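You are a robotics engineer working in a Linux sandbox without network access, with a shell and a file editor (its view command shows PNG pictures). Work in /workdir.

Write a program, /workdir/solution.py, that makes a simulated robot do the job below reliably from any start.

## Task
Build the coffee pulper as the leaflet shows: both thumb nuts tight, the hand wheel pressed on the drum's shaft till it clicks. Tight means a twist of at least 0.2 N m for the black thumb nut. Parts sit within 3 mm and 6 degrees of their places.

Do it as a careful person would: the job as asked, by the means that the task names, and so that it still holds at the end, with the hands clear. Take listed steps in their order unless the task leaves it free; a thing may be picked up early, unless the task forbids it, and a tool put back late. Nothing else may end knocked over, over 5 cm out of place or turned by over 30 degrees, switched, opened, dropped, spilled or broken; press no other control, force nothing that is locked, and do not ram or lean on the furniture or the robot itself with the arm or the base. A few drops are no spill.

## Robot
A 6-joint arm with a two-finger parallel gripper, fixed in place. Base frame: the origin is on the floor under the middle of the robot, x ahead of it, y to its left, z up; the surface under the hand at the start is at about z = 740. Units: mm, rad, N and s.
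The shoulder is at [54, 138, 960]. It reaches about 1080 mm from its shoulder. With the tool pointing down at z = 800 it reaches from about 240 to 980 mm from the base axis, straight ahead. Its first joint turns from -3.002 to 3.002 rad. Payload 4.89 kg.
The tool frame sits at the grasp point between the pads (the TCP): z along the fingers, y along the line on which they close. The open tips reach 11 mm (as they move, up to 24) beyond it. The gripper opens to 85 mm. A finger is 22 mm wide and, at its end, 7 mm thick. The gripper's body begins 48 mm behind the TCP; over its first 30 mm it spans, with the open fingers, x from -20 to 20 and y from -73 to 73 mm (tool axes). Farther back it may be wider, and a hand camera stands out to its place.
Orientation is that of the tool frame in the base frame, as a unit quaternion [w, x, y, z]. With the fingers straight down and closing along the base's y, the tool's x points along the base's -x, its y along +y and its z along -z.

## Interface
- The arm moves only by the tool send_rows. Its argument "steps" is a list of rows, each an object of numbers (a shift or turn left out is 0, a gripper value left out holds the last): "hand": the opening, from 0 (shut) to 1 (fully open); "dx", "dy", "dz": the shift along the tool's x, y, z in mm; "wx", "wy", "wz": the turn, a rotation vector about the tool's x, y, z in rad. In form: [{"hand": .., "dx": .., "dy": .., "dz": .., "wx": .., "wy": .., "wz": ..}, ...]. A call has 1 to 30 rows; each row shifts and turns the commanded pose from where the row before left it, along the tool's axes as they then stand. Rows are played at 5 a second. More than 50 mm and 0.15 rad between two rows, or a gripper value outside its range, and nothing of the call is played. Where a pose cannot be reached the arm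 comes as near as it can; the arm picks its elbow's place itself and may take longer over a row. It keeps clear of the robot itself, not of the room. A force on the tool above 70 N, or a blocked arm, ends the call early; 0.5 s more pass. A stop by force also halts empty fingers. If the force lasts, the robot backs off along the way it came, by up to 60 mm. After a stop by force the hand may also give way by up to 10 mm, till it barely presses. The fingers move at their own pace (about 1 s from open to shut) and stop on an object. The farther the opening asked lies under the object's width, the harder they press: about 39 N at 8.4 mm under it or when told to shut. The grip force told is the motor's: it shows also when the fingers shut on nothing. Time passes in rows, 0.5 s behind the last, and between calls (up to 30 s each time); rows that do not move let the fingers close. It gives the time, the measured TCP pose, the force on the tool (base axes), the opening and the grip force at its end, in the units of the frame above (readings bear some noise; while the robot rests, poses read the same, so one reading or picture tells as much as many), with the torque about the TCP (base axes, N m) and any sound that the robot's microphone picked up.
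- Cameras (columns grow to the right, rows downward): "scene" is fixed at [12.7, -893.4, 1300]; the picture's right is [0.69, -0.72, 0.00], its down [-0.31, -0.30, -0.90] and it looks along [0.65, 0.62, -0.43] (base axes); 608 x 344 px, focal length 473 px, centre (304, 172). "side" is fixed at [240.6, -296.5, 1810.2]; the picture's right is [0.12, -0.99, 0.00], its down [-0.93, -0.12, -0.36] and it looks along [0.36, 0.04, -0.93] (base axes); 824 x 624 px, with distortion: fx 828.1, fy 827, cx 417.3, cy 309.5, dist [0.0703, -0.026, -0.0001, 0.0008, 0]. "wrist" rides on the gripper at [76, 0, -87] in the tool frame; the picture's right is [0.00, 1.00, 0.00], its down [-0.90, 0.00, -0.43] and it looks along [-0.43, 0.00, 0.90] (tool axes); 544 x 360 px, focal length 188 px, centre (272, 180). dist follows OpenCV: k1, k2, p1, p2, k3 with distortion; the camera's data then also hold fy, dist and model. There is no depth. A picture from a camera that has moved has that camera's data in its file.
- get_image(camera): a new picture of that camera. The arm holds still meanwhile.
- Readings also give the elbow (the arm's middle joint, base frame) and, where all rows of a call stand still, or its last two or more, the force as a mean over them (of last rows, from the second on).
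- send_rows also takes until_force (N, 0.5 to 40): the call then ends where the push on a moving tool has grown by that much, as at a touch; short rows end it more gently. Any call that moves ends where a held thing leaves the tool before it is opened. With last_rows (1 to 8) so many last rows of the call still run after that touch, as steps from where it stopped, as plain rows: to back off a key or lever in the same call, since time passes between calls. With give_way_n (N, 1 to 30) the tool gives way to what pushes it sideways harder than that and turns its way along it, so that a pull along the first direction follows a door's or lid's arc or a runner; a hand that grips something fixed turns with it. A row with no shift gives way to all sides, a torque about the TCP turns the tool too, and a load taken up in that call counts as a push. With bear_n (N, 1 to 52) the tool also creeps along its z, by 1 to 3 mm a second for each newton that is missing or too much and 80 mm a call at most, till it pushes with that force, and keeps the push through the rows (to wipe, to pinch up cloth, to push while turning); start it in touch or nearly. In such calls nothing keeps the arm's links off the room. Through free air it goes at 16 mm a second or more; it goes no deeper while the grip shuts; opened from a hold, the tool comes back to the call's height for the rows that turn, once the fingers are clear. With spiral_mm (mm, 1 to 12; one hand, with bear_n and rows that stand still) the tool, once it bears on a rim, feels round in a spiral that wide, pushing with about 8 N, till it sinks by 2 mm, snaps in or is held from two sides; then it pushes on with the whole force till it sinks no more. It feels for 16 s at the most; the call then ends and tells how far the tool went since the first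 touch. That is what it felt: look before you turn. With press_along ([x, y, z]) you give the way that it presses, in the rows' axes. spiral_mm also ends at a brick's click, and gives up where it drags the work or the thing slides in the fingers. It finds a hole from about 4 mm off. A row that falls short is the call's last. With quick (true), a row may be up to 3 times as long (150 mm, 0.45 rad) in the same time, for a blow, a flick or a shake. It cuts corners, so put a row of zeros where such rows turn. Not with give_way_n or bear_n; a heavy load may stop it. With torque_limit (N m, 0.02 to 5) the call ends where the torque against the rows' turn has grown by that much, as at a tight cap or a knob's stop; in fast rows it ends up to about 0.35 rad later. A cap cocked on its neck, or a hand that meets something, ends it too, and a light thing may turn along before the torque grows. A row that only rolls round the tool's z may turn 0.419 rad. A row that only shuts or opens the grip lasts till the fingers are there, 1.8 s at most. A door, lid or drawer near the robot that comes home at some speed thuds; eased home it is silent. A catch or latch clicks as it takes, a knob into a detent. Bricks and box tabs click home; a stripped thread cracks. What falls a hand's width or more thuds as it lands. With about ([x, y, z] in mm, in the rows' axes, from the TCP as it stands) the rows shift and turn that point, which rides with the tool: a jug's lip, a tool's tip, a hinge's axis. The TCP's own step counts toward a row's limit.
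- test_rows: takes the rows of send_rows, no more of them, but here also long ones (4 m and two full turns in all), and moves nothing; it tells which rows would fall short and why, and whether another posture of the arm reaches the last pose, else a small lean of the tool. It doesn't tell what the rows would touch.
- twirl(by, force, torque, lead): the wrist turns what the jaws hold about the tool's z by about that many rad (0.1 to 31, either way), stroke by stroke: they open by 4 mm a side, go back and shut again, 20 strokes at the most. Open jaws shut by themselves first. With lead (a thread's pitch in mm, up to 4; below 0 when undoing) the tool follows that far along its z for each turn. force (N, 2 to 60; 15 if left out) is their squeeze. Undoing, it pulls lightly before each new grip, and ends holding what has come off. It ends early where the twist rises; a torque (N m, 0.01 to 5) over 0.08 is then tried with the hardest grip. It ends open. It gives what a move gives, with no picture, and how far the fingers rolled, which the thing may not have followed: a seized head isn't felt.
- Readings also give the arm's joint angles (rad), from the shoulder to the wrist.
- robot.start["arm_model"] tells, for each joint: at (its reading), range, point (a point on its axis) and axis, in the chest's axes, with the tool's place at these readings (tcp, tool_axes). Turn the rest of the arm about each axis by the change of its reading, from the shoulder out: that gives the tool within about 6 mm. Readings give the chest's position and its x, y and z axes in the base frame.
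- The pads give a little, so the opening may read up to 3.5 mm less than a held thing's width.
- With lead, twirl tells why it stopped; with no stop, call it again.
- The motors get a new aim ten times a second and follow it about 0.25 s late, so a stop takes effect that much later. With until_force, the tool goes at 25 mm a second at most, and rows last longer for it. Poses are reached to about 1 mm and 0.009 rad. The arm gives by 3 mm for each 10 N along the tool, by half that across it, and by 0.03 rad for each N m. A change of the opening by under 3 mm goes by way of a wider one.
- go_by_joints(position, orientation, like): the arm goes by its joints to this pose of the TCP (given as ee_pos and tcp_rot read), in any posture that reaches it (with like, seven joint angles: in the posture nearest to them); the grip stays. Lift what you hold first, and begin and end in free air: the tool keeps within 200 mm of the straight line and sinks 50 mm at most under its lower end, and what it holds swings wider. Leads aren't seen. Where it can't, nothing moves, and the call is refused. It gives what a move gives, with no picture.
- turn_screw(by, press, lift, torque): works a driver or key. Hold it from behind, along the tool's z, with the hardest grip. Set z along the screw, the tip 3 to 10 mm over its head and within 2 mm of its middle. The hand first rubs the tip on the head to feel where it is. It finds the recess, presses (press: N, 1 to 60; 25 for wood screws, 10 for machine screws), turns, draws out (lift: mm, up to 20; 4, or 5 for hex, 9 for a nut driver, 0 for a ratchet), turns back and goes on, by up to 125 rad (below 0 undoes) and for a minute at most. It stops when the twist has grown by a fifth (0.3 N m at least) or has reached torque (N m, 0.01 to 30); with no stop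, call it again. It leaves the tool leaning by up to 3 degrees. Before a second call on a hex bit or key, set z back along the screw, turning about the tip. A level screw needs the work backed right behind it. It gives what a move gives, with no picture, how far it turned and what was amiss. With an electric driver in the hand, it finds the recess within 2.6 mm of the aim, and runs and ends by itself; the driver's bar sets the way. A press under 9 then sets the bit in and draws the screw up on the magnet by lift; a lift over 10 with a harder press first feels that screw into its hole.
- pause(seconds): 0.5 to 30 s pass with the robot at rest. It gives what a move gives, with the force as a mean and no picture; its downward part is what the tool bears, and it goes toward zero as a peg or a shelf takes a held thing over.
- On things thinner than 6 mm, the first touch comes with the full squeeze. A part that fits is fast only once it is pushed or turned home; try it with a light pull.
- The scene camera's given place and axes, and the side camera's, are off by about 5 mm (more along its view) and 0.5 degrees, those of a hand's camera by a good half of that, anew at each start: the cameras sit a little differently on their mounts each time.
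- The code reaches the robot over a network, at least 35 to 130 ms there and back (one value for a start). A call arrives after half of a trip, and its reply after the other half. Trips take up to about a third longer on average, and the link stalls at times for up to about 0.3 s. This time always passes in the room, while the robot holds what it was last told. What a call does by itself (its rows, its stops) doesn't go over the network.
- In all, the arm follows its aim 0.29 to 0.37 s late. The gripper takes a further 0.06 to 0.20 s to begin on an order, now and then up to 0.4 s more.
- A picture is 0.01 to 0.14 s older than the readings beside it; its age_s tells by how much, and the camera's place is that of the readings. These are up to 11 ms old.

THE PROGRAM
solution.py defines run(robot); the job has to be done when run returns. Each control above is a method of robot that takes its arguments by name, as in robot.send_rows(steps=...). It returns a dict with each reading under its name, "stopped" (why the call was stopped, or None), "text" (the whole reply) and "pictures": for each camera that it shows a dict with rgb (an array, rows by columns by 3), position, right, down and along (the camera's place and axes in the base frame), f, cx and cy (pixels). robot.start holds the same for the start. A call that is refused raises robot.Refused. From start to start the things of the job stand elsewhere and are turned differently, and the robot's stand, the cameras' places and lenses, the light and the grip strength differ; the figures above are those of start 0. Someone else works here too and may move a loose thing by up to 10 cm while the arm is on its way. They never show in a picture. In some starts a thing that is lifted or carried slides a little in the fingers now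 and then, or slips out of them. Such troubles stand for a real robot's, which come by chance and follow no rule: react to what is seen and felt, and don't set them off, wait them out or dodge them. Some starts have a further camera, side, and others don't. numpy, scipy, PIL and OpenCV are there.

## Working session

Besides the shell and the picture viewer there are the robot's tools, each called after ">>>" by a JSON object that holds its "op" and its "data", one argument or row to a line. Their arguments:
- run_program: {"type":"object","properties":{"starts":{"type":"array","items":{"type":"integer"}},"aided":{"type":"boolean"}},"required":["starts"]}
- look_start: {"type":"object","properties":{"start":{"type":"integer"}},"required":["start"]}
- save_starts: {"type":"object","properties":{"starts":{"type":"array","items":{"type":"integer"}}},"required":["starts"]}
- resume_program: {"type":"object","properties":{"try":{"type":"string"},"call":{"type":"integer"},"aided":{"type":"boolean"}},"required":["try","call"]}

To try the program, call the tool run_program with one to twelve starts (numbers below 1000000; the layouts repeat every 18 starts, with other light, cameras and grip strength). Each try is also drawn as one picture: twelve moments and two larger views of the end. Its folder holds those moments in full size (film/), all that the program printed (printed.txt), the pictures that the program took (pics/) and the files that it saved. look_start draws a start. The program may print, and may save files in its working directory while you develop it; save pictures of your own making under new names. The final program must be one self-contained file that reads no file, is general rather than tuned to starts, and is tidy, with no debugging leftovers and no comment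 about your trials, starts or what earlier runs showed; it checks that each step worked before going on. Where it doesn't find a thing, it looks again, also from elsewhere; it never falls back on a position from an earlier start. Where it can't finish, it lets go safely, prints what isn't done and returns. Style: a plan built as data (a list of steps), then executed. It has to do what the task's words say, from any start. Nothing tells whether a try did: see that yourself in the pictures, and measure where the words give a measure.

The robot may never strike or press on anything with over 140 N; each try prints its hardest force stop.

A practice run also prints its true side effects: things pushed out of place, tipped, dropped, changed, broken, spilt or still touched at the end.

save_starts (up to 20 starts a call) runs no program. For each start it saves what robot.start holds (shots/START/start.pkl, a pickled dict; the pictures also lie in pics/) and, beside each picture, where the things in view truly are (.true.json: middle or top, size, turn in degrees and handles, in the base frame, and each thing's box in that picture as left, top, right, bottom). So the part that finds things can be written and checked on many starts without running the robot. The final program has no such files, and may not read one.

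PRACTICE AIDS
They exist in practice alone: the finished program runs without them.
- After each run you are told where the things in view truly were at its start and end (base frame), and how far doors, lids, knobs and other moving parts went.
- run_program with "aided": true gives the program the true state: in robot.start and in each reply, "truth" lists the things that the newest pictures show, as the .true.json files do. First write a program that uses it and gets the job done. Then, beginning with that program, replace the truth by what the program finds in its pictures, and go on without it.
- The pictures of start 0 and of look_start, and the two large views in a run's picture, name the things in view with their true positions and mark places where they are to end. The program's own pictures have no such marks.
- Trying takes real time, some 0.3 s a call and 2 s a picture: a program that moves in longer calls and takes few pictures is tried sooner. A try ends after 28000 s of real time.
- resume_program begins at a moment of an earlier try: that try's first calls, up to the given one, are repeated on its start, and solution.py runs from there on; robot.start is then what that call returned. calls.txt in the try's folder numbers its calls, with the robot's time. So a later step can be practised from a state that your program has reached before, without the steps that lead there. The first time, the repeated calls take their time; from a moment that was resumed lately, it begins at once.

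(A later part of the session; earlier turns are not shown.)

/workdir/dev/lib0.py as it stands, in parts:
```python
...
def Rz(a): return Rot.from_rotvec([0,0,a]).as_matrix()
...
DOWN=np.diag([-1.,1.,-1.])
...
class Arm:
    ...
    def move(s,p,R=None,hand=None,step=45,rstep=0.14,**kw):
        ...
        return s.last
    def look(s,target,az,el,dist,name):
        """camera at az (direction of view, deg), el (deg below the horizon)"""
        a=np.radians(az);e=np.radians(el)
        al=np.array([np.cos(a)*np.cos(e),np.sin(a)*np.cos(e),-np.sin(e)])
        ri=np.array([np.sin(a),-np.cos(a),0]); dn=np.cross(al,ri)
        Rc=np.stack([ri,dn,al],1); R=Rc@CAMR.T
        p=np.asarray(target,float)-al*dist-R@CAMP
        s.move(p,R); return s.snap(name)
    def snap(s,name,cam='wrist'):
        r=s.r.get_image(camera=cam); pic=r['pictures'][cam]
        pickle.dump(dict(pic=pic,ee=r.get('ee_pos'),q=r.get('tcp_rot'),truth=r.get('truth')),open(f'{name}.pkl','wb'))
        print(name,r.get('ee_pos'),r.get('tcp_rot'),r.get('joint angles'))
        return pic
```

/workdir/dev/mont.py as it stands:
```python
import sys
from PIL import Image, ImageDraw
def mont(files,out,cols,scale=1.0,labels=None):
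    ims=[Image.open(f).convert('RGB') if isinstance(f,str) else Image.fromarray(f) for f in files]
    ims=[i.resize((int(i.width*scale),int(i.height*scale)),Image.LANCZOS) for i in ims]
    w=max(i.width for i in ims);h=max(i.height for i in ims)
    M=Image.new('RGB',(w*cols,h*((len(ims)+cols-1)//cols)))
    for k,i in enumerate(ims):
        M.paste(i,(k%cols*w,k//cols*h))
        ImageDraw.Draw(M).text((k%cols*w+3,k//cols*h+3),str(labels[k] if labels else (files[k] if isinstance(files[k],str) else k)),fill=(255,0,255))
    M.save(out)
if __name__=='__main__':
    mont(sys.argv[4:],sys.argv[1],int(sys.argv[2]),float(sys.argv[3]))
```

```bash
cd /workdir; python3 - <<'E'
import json,numpy as np,cv2
c=json.load(open('shots/0/pics/000_side.json'))
def ray(c,u,v):
    K=np.array([[c['f'],0,c['cx']],[0,c.get('fy',c['f']),c['cy']],[0,0,1]])
    x=cv2.undistortPoints(np.array([[[u,v]]],float),K,np.array(c.get('dist',[0]*5),float))[0,0]
    return np.array(c['right'])*x[0]+np.array(c['down'])*x[1]+np.array(c['along'])
for u,v in [(199,171),(486,196)]:
    d=ray(c,u,v);p=np.array(c['position']);print(p+d*(740-p[2])/d[2])
d1=ray(c,181,0);print(d1,c['position'])
c2=json.load(open('shots/0/pics/000_scene.json'))
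for u,v in [(276,59),(400,88),(368,194)]:
    print(ray(c2,u,v),c2['position'])
E
```

```text
[826.5621693  100.45719921 740.        ]
[ 838.32253849 -322.73152335  740.        ]
[ 0.6635299   0.36692274 -0.80050575] [240.6, -296.5, 1810.2]
[ 0.68446873  0.73812933 -0.21759661] [12.7, -893.4, 1300.0]
[ 0.84684642  0.53032802 -0.27290279] [12.7, -893.4, 1300.0]
[ 0.72985489  0.51198819 -0.47505641] [12.7, -893.4, 1300.0]
```

```bash
cd /workdir; python3 - <<'E'
s=open('dev/lib0.py').read()
s=s.replace("def look(s,target,az,el,dist,name):","def look(s,target,az,el,dist,name,flip=True):").replace("        Rc=np.stack([ri,dn,al],1)","        if flip: ri,dn=-ri,-dn\n        Rc=np.stack([ri,dn,al],1)")
open('dev/lib0.py','w').write(s)
E
cat dev/lib0.py > solution.py; cat >> solution.py <<'E'
def run(robot):
    print(robot.start.keys()); print(robot.start.get('truth'))
    a=Arm(robot)
    r=robot.get_image(camera='wrist'); print(r.keys(), r['text'])
    print(robot.test_rows(steps=[dict(wz=3.1)]))
    r=a.move([600,-120,1100],DOWN); print(r.keys(), r['text'], r['pictures'].keys())
    a.snap('a0')
    a.look([894,-110,900],0,28,260,'leafall')
    for j,(z,ys) in enumerate([(930,[45,-60,-165,-270]),(850,[-270,-165,-60,45]),(790,[-10,-220])]):
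        for i,y in enumerate(ys):
            a.look([830+(z-740)*0.4-(y+110)*0.028,y,z-10],0,30 if j<2 else 40,150,f'leaf{j}{i}')
    a.move([700,-200,1000],DOWN)
    c=np.array([569,-200,830.])
    for k,az in enumerate([-144,-99,-54,-9,36,81,126]):
        a.move([569,-200,1000],Rz(np.radians(az))@DOWN)
        a.look(c,az,55,190,f'frame{k}')
        a.move(a.p+[0,0,60])
E
```

```text
(no output)
```

>>> {"op": "run_program", "data": {
  "starts": [0],
  "aided": true
}}

```text
start 0: the program ran to its end; ended at 55 s after 55 calls; force stops 0; side effects: none; picture: runs/002_start0/film.png
truly, at the start (base frame, mm): pulper frame middle [569.0, -200.0, 799.0], turned 36.0 degrees; copper drum middle [651.0, 49.0, 777.0], turned -175.0 degrees; breast plate middle [738.0, 62.0, 785.0], turned -85.0 degrees; bean chute middle [556.0, 37.0, 769.0], turned -85.0 degrees; bearing cap middle [750.0, -260.0, 746.0], turned 38.0 degrees; bearing cap middle [627.0, -578.0, 755.0], turned -102.0 degrees; cherry hopper middle [767.0, -556.0, 778.0], turned 24.0 degrees; black thumb nut middle [517.0, -452.0, 752.0], turned 144.0 degrees; black thumb nut middle [539.0, -366.0, 752.0], turned 42.0 degrees; hand wheel middle [609.0, -446.0, 775.0], turned -93.0 degrees; left coffee pulper parts board middle [642.0, 54.0, 753.0], turned -85.0 degrees; yellow face cloth middle [706.0, 263.0, 760.0], its own corners [[608.0, 277.0, 743.0], [685.0, 205.0, 743.0], [879.0, 282.0, 743.0], [675.0, 373.0, 745.0]], 34% lying open
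truly, at the end (base frame, mm): pulper frame middle [569.0, -200.0, 799.0], turned 36.0 degrees; copper drum middle [651.0, 49.0, 777.0], turned -175.0 degrees; breast plate middle [738.0, 62.0, 785.0], turned -85.0 degrees; bean chute middle [556.0, 37.0, 769.0], turned -85.0 degrees; bearing cap middle [750.0, -260.0, 746.0], turned 38.0 degrees; bearing cap middle [627.0, -578.0, 755.0], turned -102.0 degrees; cherry hopper middle [767.0, -556.0, 778.0], turned 24.0 degrees; black thumb nut middle [517.0, -452.0, 752.0], turned 144.0 degrees; black thumb nut middle [539.0, -366.0, 752.0], turned 42.0 degrees; hand wheel middle [609.0, -446.0, 775.0], turned -93.0 degrees; left coffee pulper parts board middle [642.0, 54.0, 753.0], turned -85.0 degrees; right coffee pulper parts board middle [672.0, -504.0, 744.0], turned -93.0 degrees; coffee pulper leaflet middle [927.0, -107.0, 873.0], turned -88.0 degrees
.0, 34.0, 40.0], 'yaw': -85.0, 'tilt': 0, 'foot_top_z': [749.0, 789.0]}, {'name': 'bearing cap', 'centre': [750.0, -260.0, 746.0], 'size': [14.0, 64.0, 12.0], 'yaw': 38.0, 'tilt': 0, 'foot_top_z': [740.0, 752.0]}, {'name': 'bearing cap', 'centre': [627.0, -578.0, 755.0], 'size': [14.0, 64.0, 12.0], 'yaw': -102.0, 'tilt': 0, 'foot_top_z': [749.0, 761.0]}, {'name': 'cherry hopper', 'centre': [767.0, -556.0, 778.0], 'size': [112.0, 109.0, 58.0], 'yaw': 24.0, 'tilt': 0, 'foot_top_z': [749.0, 807.0]}, {'name': 'black thumb nut', 'centre': [517.0, -452.0, 752.0], 'size': [27.0, 26.0, 24.0], 'yaw': 144.0, 'tilt': 0, 'foot_top_z': [740.0, 764.0]}, {'name': 'black thumb nut', 'centre': [539.0, -366.0, 752.0], 'size': [27.0, 26.0, 24.0], 'yaw': 42.0, 'tilt': 0, 'foot_top_z': [740.0, 764.0]}, {'name': 'hand wheel', 'centre': [609.0, -446.0, 775.0], 'size': [102.0, 100.0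, 53.0], 'yaw': -93.0, 'tilt': 0, 'foot_top_z': [749.0, 802.0]}, {'name': 'left coffee pulper parts board', 'centre': [642.0, 54.0, 753.0], 'size': [240.0, 260.0, 27.0], 'yaw': -85.0, 'tilt': 0, 'foot_top_z': [740.0, 767.0]}, {'name': 'yellow face cloth', 'centre': [706.0, 263.0, 760.0], 'corners': [[862.0, 314.0, 746.0], [675.0, 373.0, 745.0], [599.0, 197.0, 757.0], [879.0, 282.0, 743.0]], 'top_z': 797.0, 'own_corners': [[608.0, 277.0, 743.0], [685.0, 205.0, 743.0], [879.0, 282.0, 743.0], [675.0, 373.0, 745.0]], 'lies_open': 0.34}], 'pictures': {}}
dict_keys(['stopped', 'text', 't', 'ee_pos', 'tcp_rot', 'force', 'moment', 'grip_width', 'grasp_force', 'joint angles', 'elbow', "joints allow a turn about the tool's z of", 'chest position', 'chest axes', 'truth', 'pictures']) t: 2.5
ee_pos: [598.3, -119.9, 1099.7]
tcp_rot: [0.0, 0.0, 1.0, 0.001]
force: [-0.3, 0.1, 0.8]
moment: [0.0, -0.03, -0.01]
grip_width: 85.1
grasp_force: 0.0
joint angles: [-0.464, 0.106, 0.0, 1.569, 1.674, 1.569, -0.464]
elbow: [104.9, -13.4, 1385.9]
joints allow a turn about the tool's z of: [3.491, -2.443]
chest position: [0.3, -0.1, 959.9]
chest axes: [[1.0, -0.0001, 0.0], [0.0001, 1.0, 0.0], [0.0, 0.0, 1.0]] dict_keys([])
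a0 None None None
leafall None None None
leaf00 None None None
leaf01 None None None
leaf02 None None None
leaf03 None None None
leaf10 None None None
leaf11 None None None
leaf12 None None None
leaf13 None None None
leaf20 None None None
leaf21 None None None
frame0 None None None
frame1 None None None
frame2 None None None
frame3 None None None
frame4 None None None
frame5 None None None
frame6 None None None
```

```bash
cd /workdir; ls runs runs/002_start0 runs/002_start0/pics | head -80; cut -c1-600 runs/002_start0/printed.txt | head -30; head -5 runs/002_start0/calls.txt | cut -c1-300
```

```text
runs:
002_start0

runs/002_start0:
a0.pkl
calls.txt
film
film.png
frame0.pkl
frame1.pkl
frame2.pkl
frame3.pkl
frame4.pkl
frame5.pkl
frame6.pkl
leaf00.pkl
leaf01.pkl
leaf02.pkl
leaf03.pkl
leaf10.pkl
leaf11.pkl
leaf12.pkl
leaf13.pkl
leaf20.pkl
leaf21.pkl
leafall.pkl
pics
printed.txt
solution.py

runs/002_start0/pics:
000_scene.json
000_scene.png
000_side.json
000_side.png
000_wrist.json
000_wrist.png
001_wrist.json
001_wrist.png
004_wrist.json
004_wrist.png
006_wrist.json
006_wrist.png
009_wrist.json
009_wrist.png
011_wrist.json
011_wrist.png
013_wrist.json
013_wrist.png
015_wrist.json
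015_wrist.png
018_wrist.json
018_wrist.png
020_wrist.json
020_wrist.png
022_wrist.json
022_wrist.png
024_wrist.json
024_wrist.png
027_wrist.json
027_wrist.png
029_wrist.json
029_wrist.png
034_wrist.json
034_wrist.png
039_wrist.json
039_wrist.png
043_wrist.json
043_wrist.png
048_wrist.json
048_wrist.png
053_wrist.json
053_wrist.png
058_wrist.json
058_wrist.png
062_wrist.json
062_wrist.png
dict_keys(['stopped', 'text', 't', 'ee_pos', 'tcp_rot', 'force', 'moment', 'grip_width', 'grasp_force', 'joint angles', 'elbow', 'chest position', 'chest axes', 'truth', 'pictures', 'arm_model'])
[{'name': 'pulper frame', 'centre': [569.0, -200.0, 799.0], 'size': [168.0, 140.0, 118.0], 'yaw': 36.0, 'tilt': 0, 'foot_top_z': [740.0, 858.0]}, {'name': 'copper drum', 'centre': [651.0, 49.0, 777.0], 'size': [56.0, 56.0, 176.0], 'yaw': -175.0, 'tilt': 90, 'foot_top_z': [748.0, 806.0]}, {'name': 'breast plate', 'centre': [738.0, 62.0, 785.0], 'size': [118.0, 10.0, 72.0], 'yaw': -85.0, 'tilt': 0, 'foot_top_z': [749.0, 821.0]}, {'name': 'bean chute', 'centre': [556.0, 37.0, 769.0], 'size': [56.0, 34.0, 40.0], 'yaw': -85.0, 'tilt': 0, 'foot_top_z': [749.0, 789.0]}, {'name': 'bearing cap', 'centr
dict_keys(['stopped', 'text', 'taken', 'truth', 'pictures']) taken
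{'stopped': None, 'text': 'would fall short: row 1 (row 1: joint 6 at its end (1 is at the shoulder); short by 1.0 mm and 0.087 rad; another posture of the arm reaches the last pose)', 'would fall short': 'row 1 (row 1: joint 6 at its end (1 is at the shoulder); short by 1.0 mm and 0.087 rad; another posture of the arm reaches the last pose)', 'truth': [{'name': 'pulper frame', 'centre': [569.0, -200.0, 799.0], 'size': [168.0, 140.0, 118.0], 'yaw': 36.0, 'tilt': 0, 'foot_top_z': [740.0, 858.0]}, {'name': 'copper drum', 'centre': [651.0, 49.0, 777.0], 'size': [56.0, 56.0, 176.0], 'yaw': -175.0,
dict_keys(['stopped', 'text', 't', 'ee_pos', 'tcp_rot', 'force', 'moment', 'grip_width', 'grasp_force', 'joint angles', 'elbow', "joints allow a turn about the tool's z of", 'chest position', 'chest axes', 'truth', 'pictures']) t: 2.5
ee_pos: [598.3, -119.9, 1099.7]
tcp_rot: [0.0, 0.0, 1.0, 0.001]
force: [-0.3, 0.1, 0.8]
moment: [0.0, -0.03, -0.01]
grip_width: 85.1
grasp_force: 0.0
joint angles: [-0.464, 0.106, 0.0, 1.569, 1.674, 1.569, -0.464]
elbow: [104.9, -13.4, 1385.9]
joints allow a turn about the tool's z of: [3.491, -2.443]
chest position: [0.3, -0.1, 959.9]
chest axes: [[1.0, -0.0001, 0.0], [0.0001, 1.0, 0.0], [0.0, 0.0, 1.0]] dict_keys([])
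a0 None None None
leafall None None None
leaf00 None None None
leaf01 None None None
leaf02 None None None
leaf03 None None None
leaf10 None None None
leaf11 None None None
leaf12 None None None
leaf13 None None None
leaf20 None None None
leaf21 None None None
frame0 None None None
frame1 None None None
1 0.1 s get_image
2 0.2 s test_rows
3 2.5 s send_rows
4 2.6 s get_image
5 4.3 s send_rows
```

```bash
cd /workdir; cat > dev/v.py <<'E'
import pickle,sys,numpy as np,cv2
sys.path.insert(0,'/workdir/dev')
from mont import mont
def load(f): return pickle.load(open(f,'rb'))['pic']
if __name__=='__main__':
    fs=sys.argv[4:]
    mont([load(f)['rgb'] for f in fs],sys.argv[1],int(sys.argv[2]),float(sys.argv[3]),[f.split('/')[-1] for f in fs])
E
python3 - <<'E'
import sys; sys.path.insert(0,'dev')
from v import *
R='runs/002_start0/'
ims=[np.ascontiguousarray(load(R+f'leaf{k}.pkl')['rgb'][::-1,::-1][110:330,150:394]) for k in ['00','01','02','03','13','12','11','10']]
mont(ims,'dev/m.png',4,2.0)
ims=[np.ascontiguousarray(load(R+f'leaf{k}.pkl')['rgb'][::-1,::-1]) for k in ['all','20','21','00']]
mont(ims,'dev/m2.png',2,1.7)
E
```

```text
(no output)
```

View /workdir/dev/m2.png

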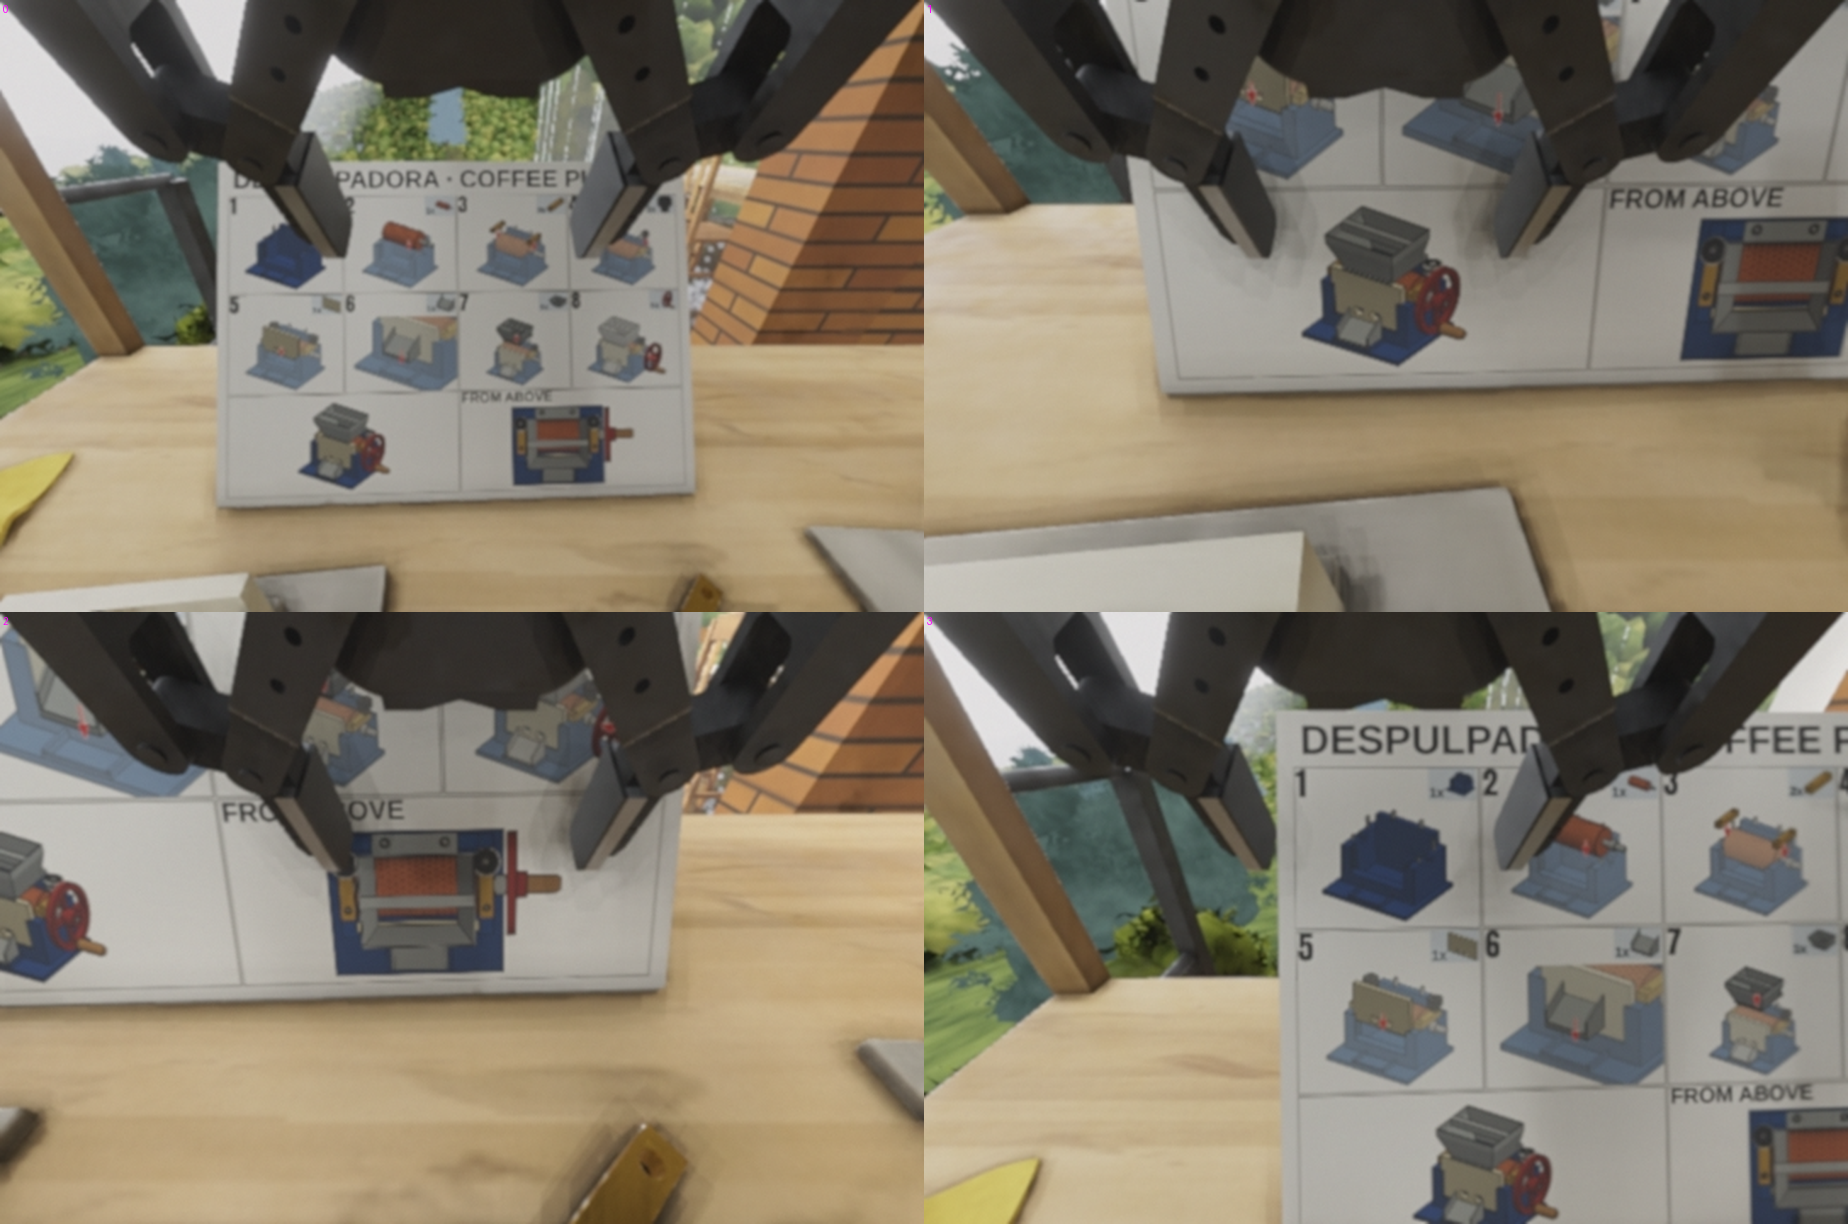

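```bash
cd /workdir; python3 - <<'E'
import sys; sys.path.insert(0,'dev')
from v import *
R='runs/002_start0/'
ims=[np.ascontiguousarray(load(R+f'leaf{k}.pkl')['rgb'][::-1,::-1][80:220,200:345]) for k in ['00','01','02','03','13','12','11','10']]
ims+=[np.ascontiguousarray(load(R+f'leaf{k}.pkl')['rgb'][::-1,::-1][90:230,190:335]) for k in ['20','21']]
mont(ims,'dev/m.png',4,3.2)
ims=[np.ascontiguousarray(load(R+f'frame{k}.pkl')['rgb'][::-1,::-1][80:320,140:404]) for k in range(7)]
mont(ims,'dev/m2.png',3,2.3)
E
```

```text
(no output)
```

View /workdir/dev/m.png

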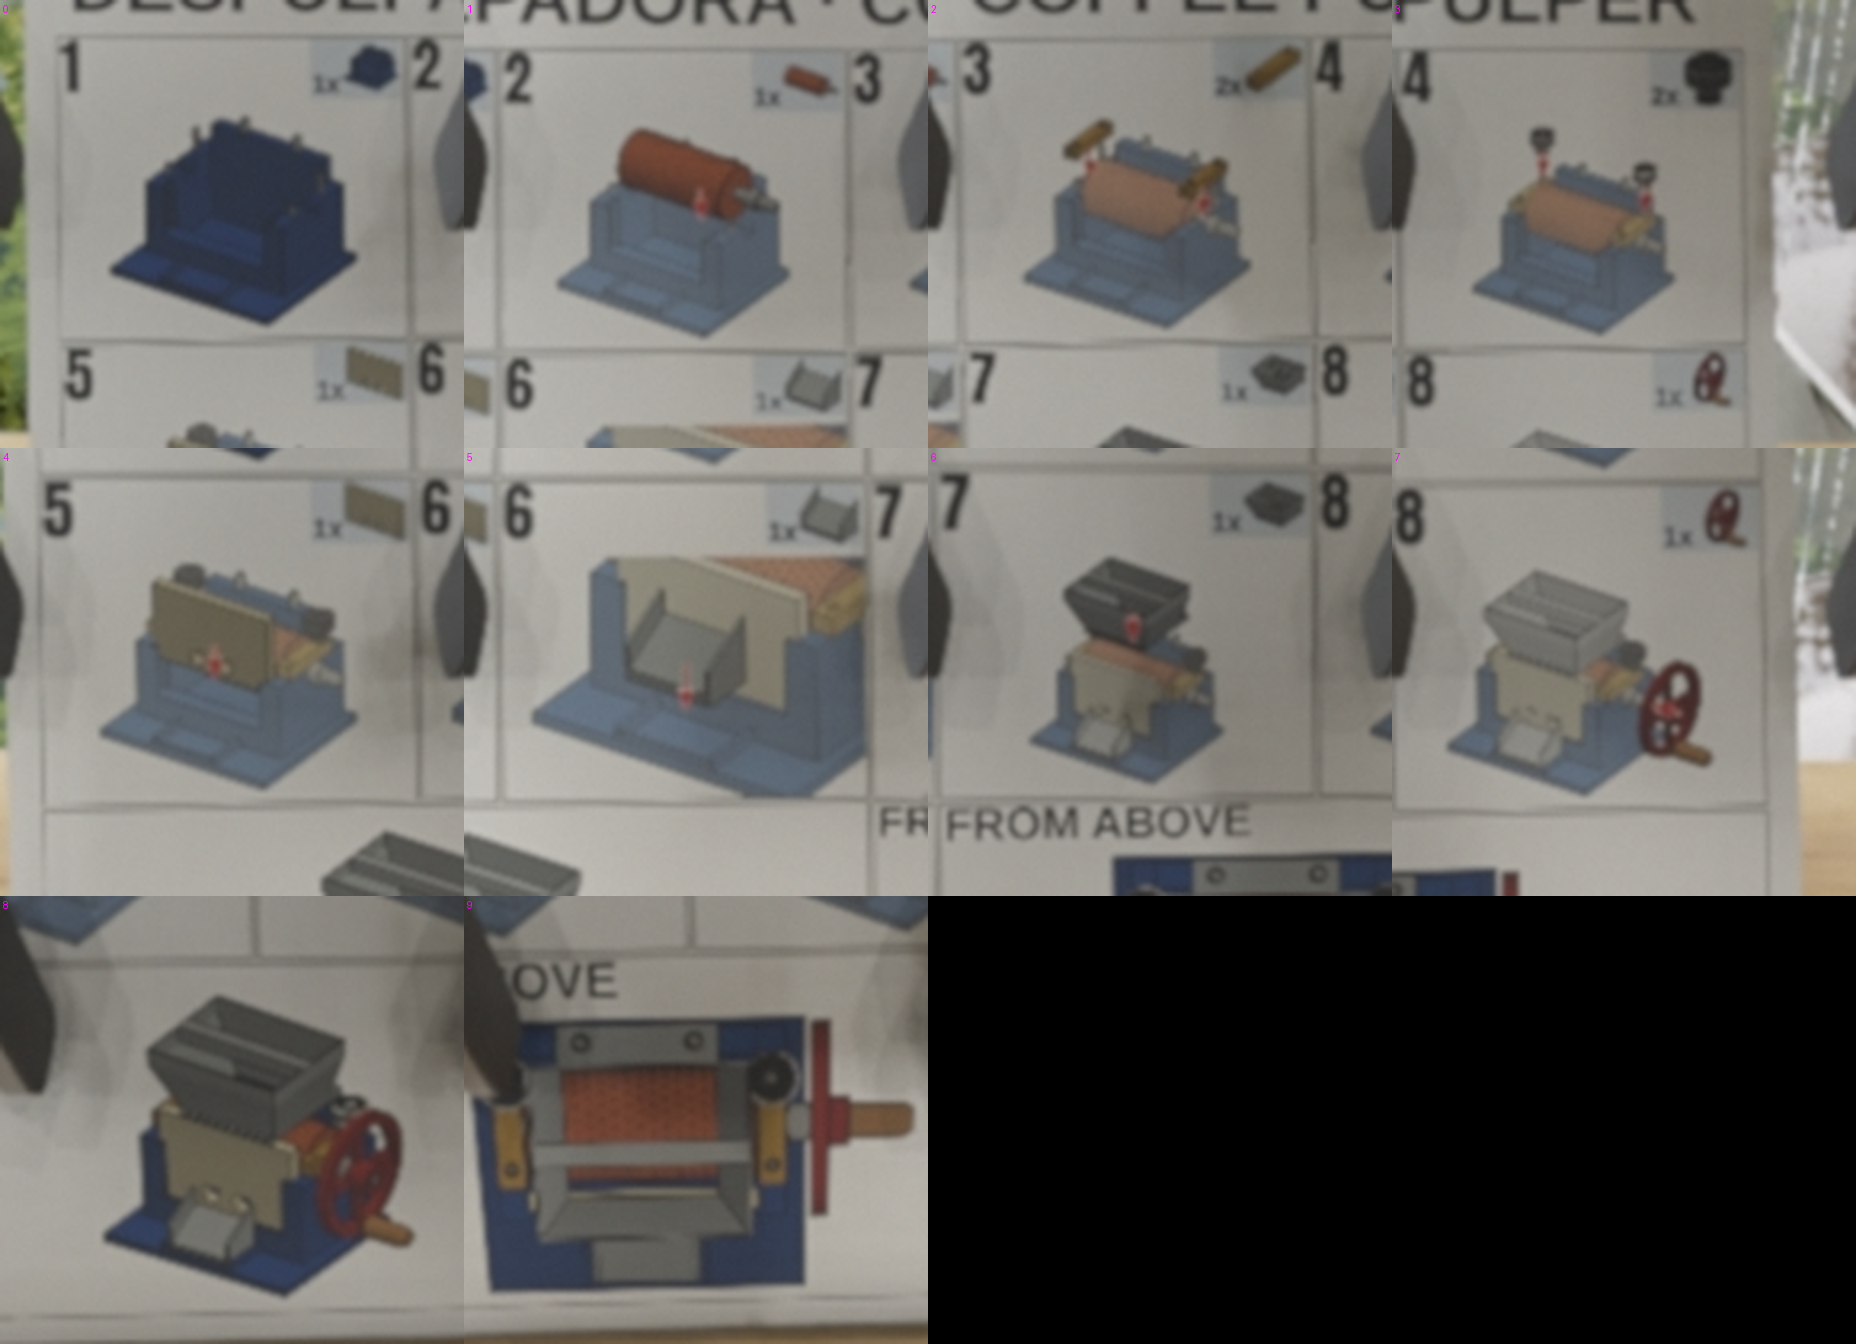

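View /workdir/dev/m2.png

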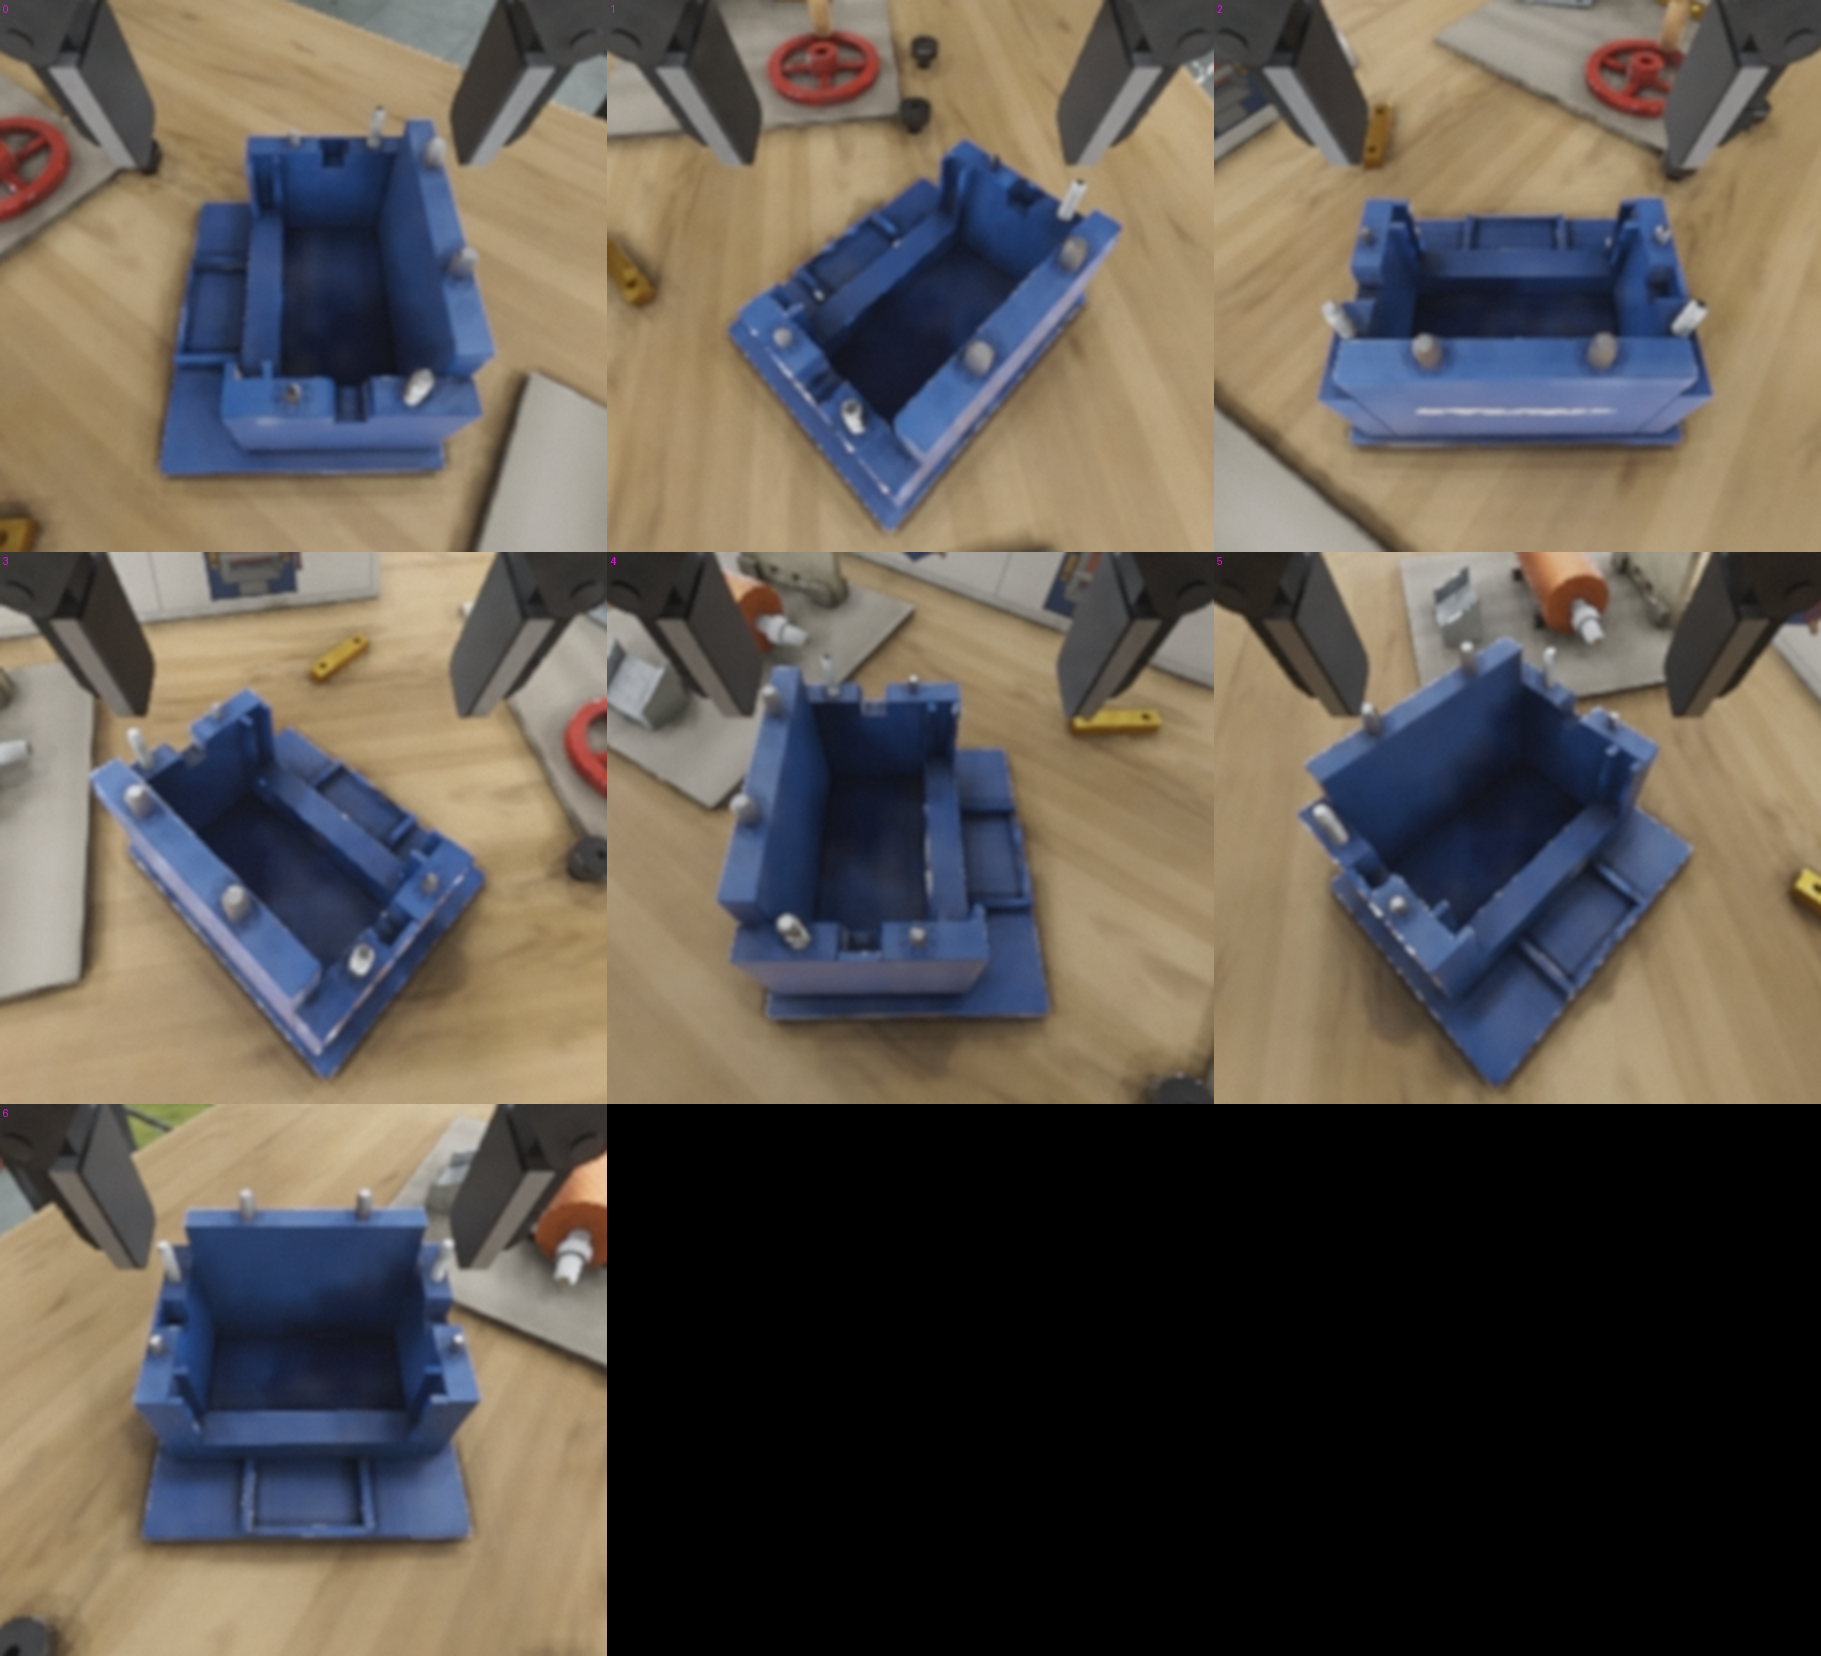

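```bash
cd /workdir; python3 - <<'E'
s=open('dev/lib0.py').read()
s=s.replace("pickle.dump(dict(pic=pic,ee=r.get('ee_pos'),q=r.get('tcp_rot'),truth=r.get('truth')),open(f'{name}.pkl','wb'))\n        print(name,r.get('ee_pos'),r.get('tcp_rot'),r.get('joint angles'))","pickle.dump(dict(pic=pic,ee=s.last.get('ee_pos'),q=s.last.get('tcp_rot'),truth=r.get('truth')),open(f'{name}.pkl','wb'))")
open('dev/lib0.py','w').write(s)
E
cat dev/lib0.py > solution.py; cat >> solution.py <<'E'
def orbit(a,name,c,azs,el,dist,zsafe=930):
    for k,az in enumerate(azs):
        yaw=np.radians(az)
        cur=np.arctan2(-a.R[1,0],-a.R[0,0])
        a.move([a.p[0],a.p[1],zsafe],Rz(cur)@DOWN)
        n=int(abs(yaw-cur)/1.5)+1
        for i in range(n):
            a.move([c[0],c[1],zsafe],Rz(cur+(yaw-cur)*(i+1)/n)@DOWN)
        a.look(c,az,el,dist,f'{name}{k}')
def run(robot):
    a=Arm(robot)
    orbit(a,'chute',[556,37,769],[-130,-85,-40,5,50,95,140,174],55,150)
    orbit(a,'drum',[651,20,777],[140,95,50,5,-85,-160],55,165)
    orbit(a,'shaft',[655,-20,777],[5,95],40,145)
    orbit(a,'plate',[738,62,790],[95,45,5,-85,-130],50,165)
    orbit(a,'cap',[750,-260,746],[-142,-52,38],64,135)
    orbit(a,'hopper',[767,-556,790],[-156,-111,-66,-21,24,69,114],55,165)
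    orbit(a,'wheel',[609,-446,765],[87,42,-3,-48,-138],55,165)
    orbit(a,'nut',[517,-452,755],[-90,-45,0],45,135)
    orbit(a,'nuttop',[517,-452,755],[0],64,135)
E
```

```text
(no output)
```

>>> {"op": "run_program", "data": {
  "starts": [0]
}}

```text
start 0: the program ran to its end; ended at 213 s after 170 calls; force stops 0; side effects: none; picture: runs/003_start0/film.png
truly, at the start (base frame, mm): pulper frame middle [569.0, -200.0, 799.0], turned 36.0 degrees; copper drum middle [651.0, 49.0, 777.0], turned -175.0 degrees; breast plate middle [738.0, 62.0, 785.0], turned -85.0 degrees; bean chute middle [556.0, 37.0, 769.0], turned -85.0 degrees; bearing cap middle [750.0, -260.0, 746.0], turned 38.0 degrees; bearing cap middle [627.0, -578.0, 755.0], turned -102.0 degrees; cherry hopper middle [767.0, -556.0, 778.0], turned 24.0 degrees; black thumb nut middle [517.0, -452.0, 752.0], turned 144.0 degrees; black thumb nut middle [539.0, -366.0, 752.0], turned 42.0 degrees; hand wheel middle [609.0, -446.0, 775.0], turned -93.0 degrees; left coffee pulper parts board middle [642.0, 54.0, 753.0], turned -85.0 degrees; yellow face cloth middle [706.0, 263.0, 760.0], its own corners [[608.0, 277.0, 743.0], [685.0, 205.0, 743.0], [879.0, 282.0, 743.0], [675.0, 373.0, 745.0]], 34% lying open
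truly, at the end (base frame, mm): pulper frame middle [569.0, -200.0, 799.0], turned 36.0 degrees; copper drum middle [651.0, 49.0, 777.0], turned -175.0 degrees; breast plate middle [738.0, 62.0, 785.0], turned -85.0 degrees; bean chute middle [556.0, 37.0, 769.0], turned -85.0 degrees; bearing cap middle [750.0, -260.0, 746.0], turned 38.0 degrees; bearing cap middle [627.0, -578.0, 755.0], turned -102.0 degrees; cherry hopper middle [767.0, -556.0, 778.0], turned 24.0 degrees; black thumb nut middle [460.0, -404.0, 752.0], turned 143.0 degrees; black thumb nut middle [539.0, -366.0, 752.0], turned 42.0 degrees; hand wheel middle [609.0, -446.0, 775.0], turned -93.0 degrees; right coffee pulper parts board middle [672.0, -504.0, 744.0], turned -93.0 degrees; red sock middle [694.0, -699.0, 742.0], its own corners (two of the hem, then the upper outer ends) [[552.0, -667.0, 744.0], [689.0, -766.0, 742.0], [847.0, -688.0, 743.0], [817.0, -636.0, 745.0]], the middle of its top edge [666.0, -695.0, 741.0], 100% lying open; red sock middle [694.0, -703.0, 748.0], its own corners (two of the hem, then the upper outer ends) [[553.0, -671.0, 752.0], [689.0, -769.0, 748.0], [846.0, -691.0, 751.0], [818.0, -643.0, 756.0]], the middle of its top edge [666.0, -699.0, 746.0], 100% lying open
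```

```bash
cd /workdir; python3 - <<'E'
import sys; sys.path.insert(0,'dev')
from v import *
R='runs/003_start0/'
ims=[np.ascontiguousarray(load(R+f'chute{k}.pkl')['rgb'][::-1,::-1][130:230,222:322]) for k in range(8)]
ims+=[np.ascontiguousarray(load(R+f'{k}.pkl')['rgb'][::-1,::-1][130:230,222:322]) for k in ['cap0','cap1','cap2','shaft0','shaft1']]
mont(ims,'dev/m.png',5,3.6)
ims=[np.ascontiguousarray(load(R+f'{k}.pkl')['rgb'][::-1,::-1][95:265,162:382]) for k in ['drum0','drum1','drum3','drum4','drum5','plate0','plate1','plate2','plate3']]
mont(ims,'dev/m2.png',3,2.6)
E
```

```text
(no output)
```

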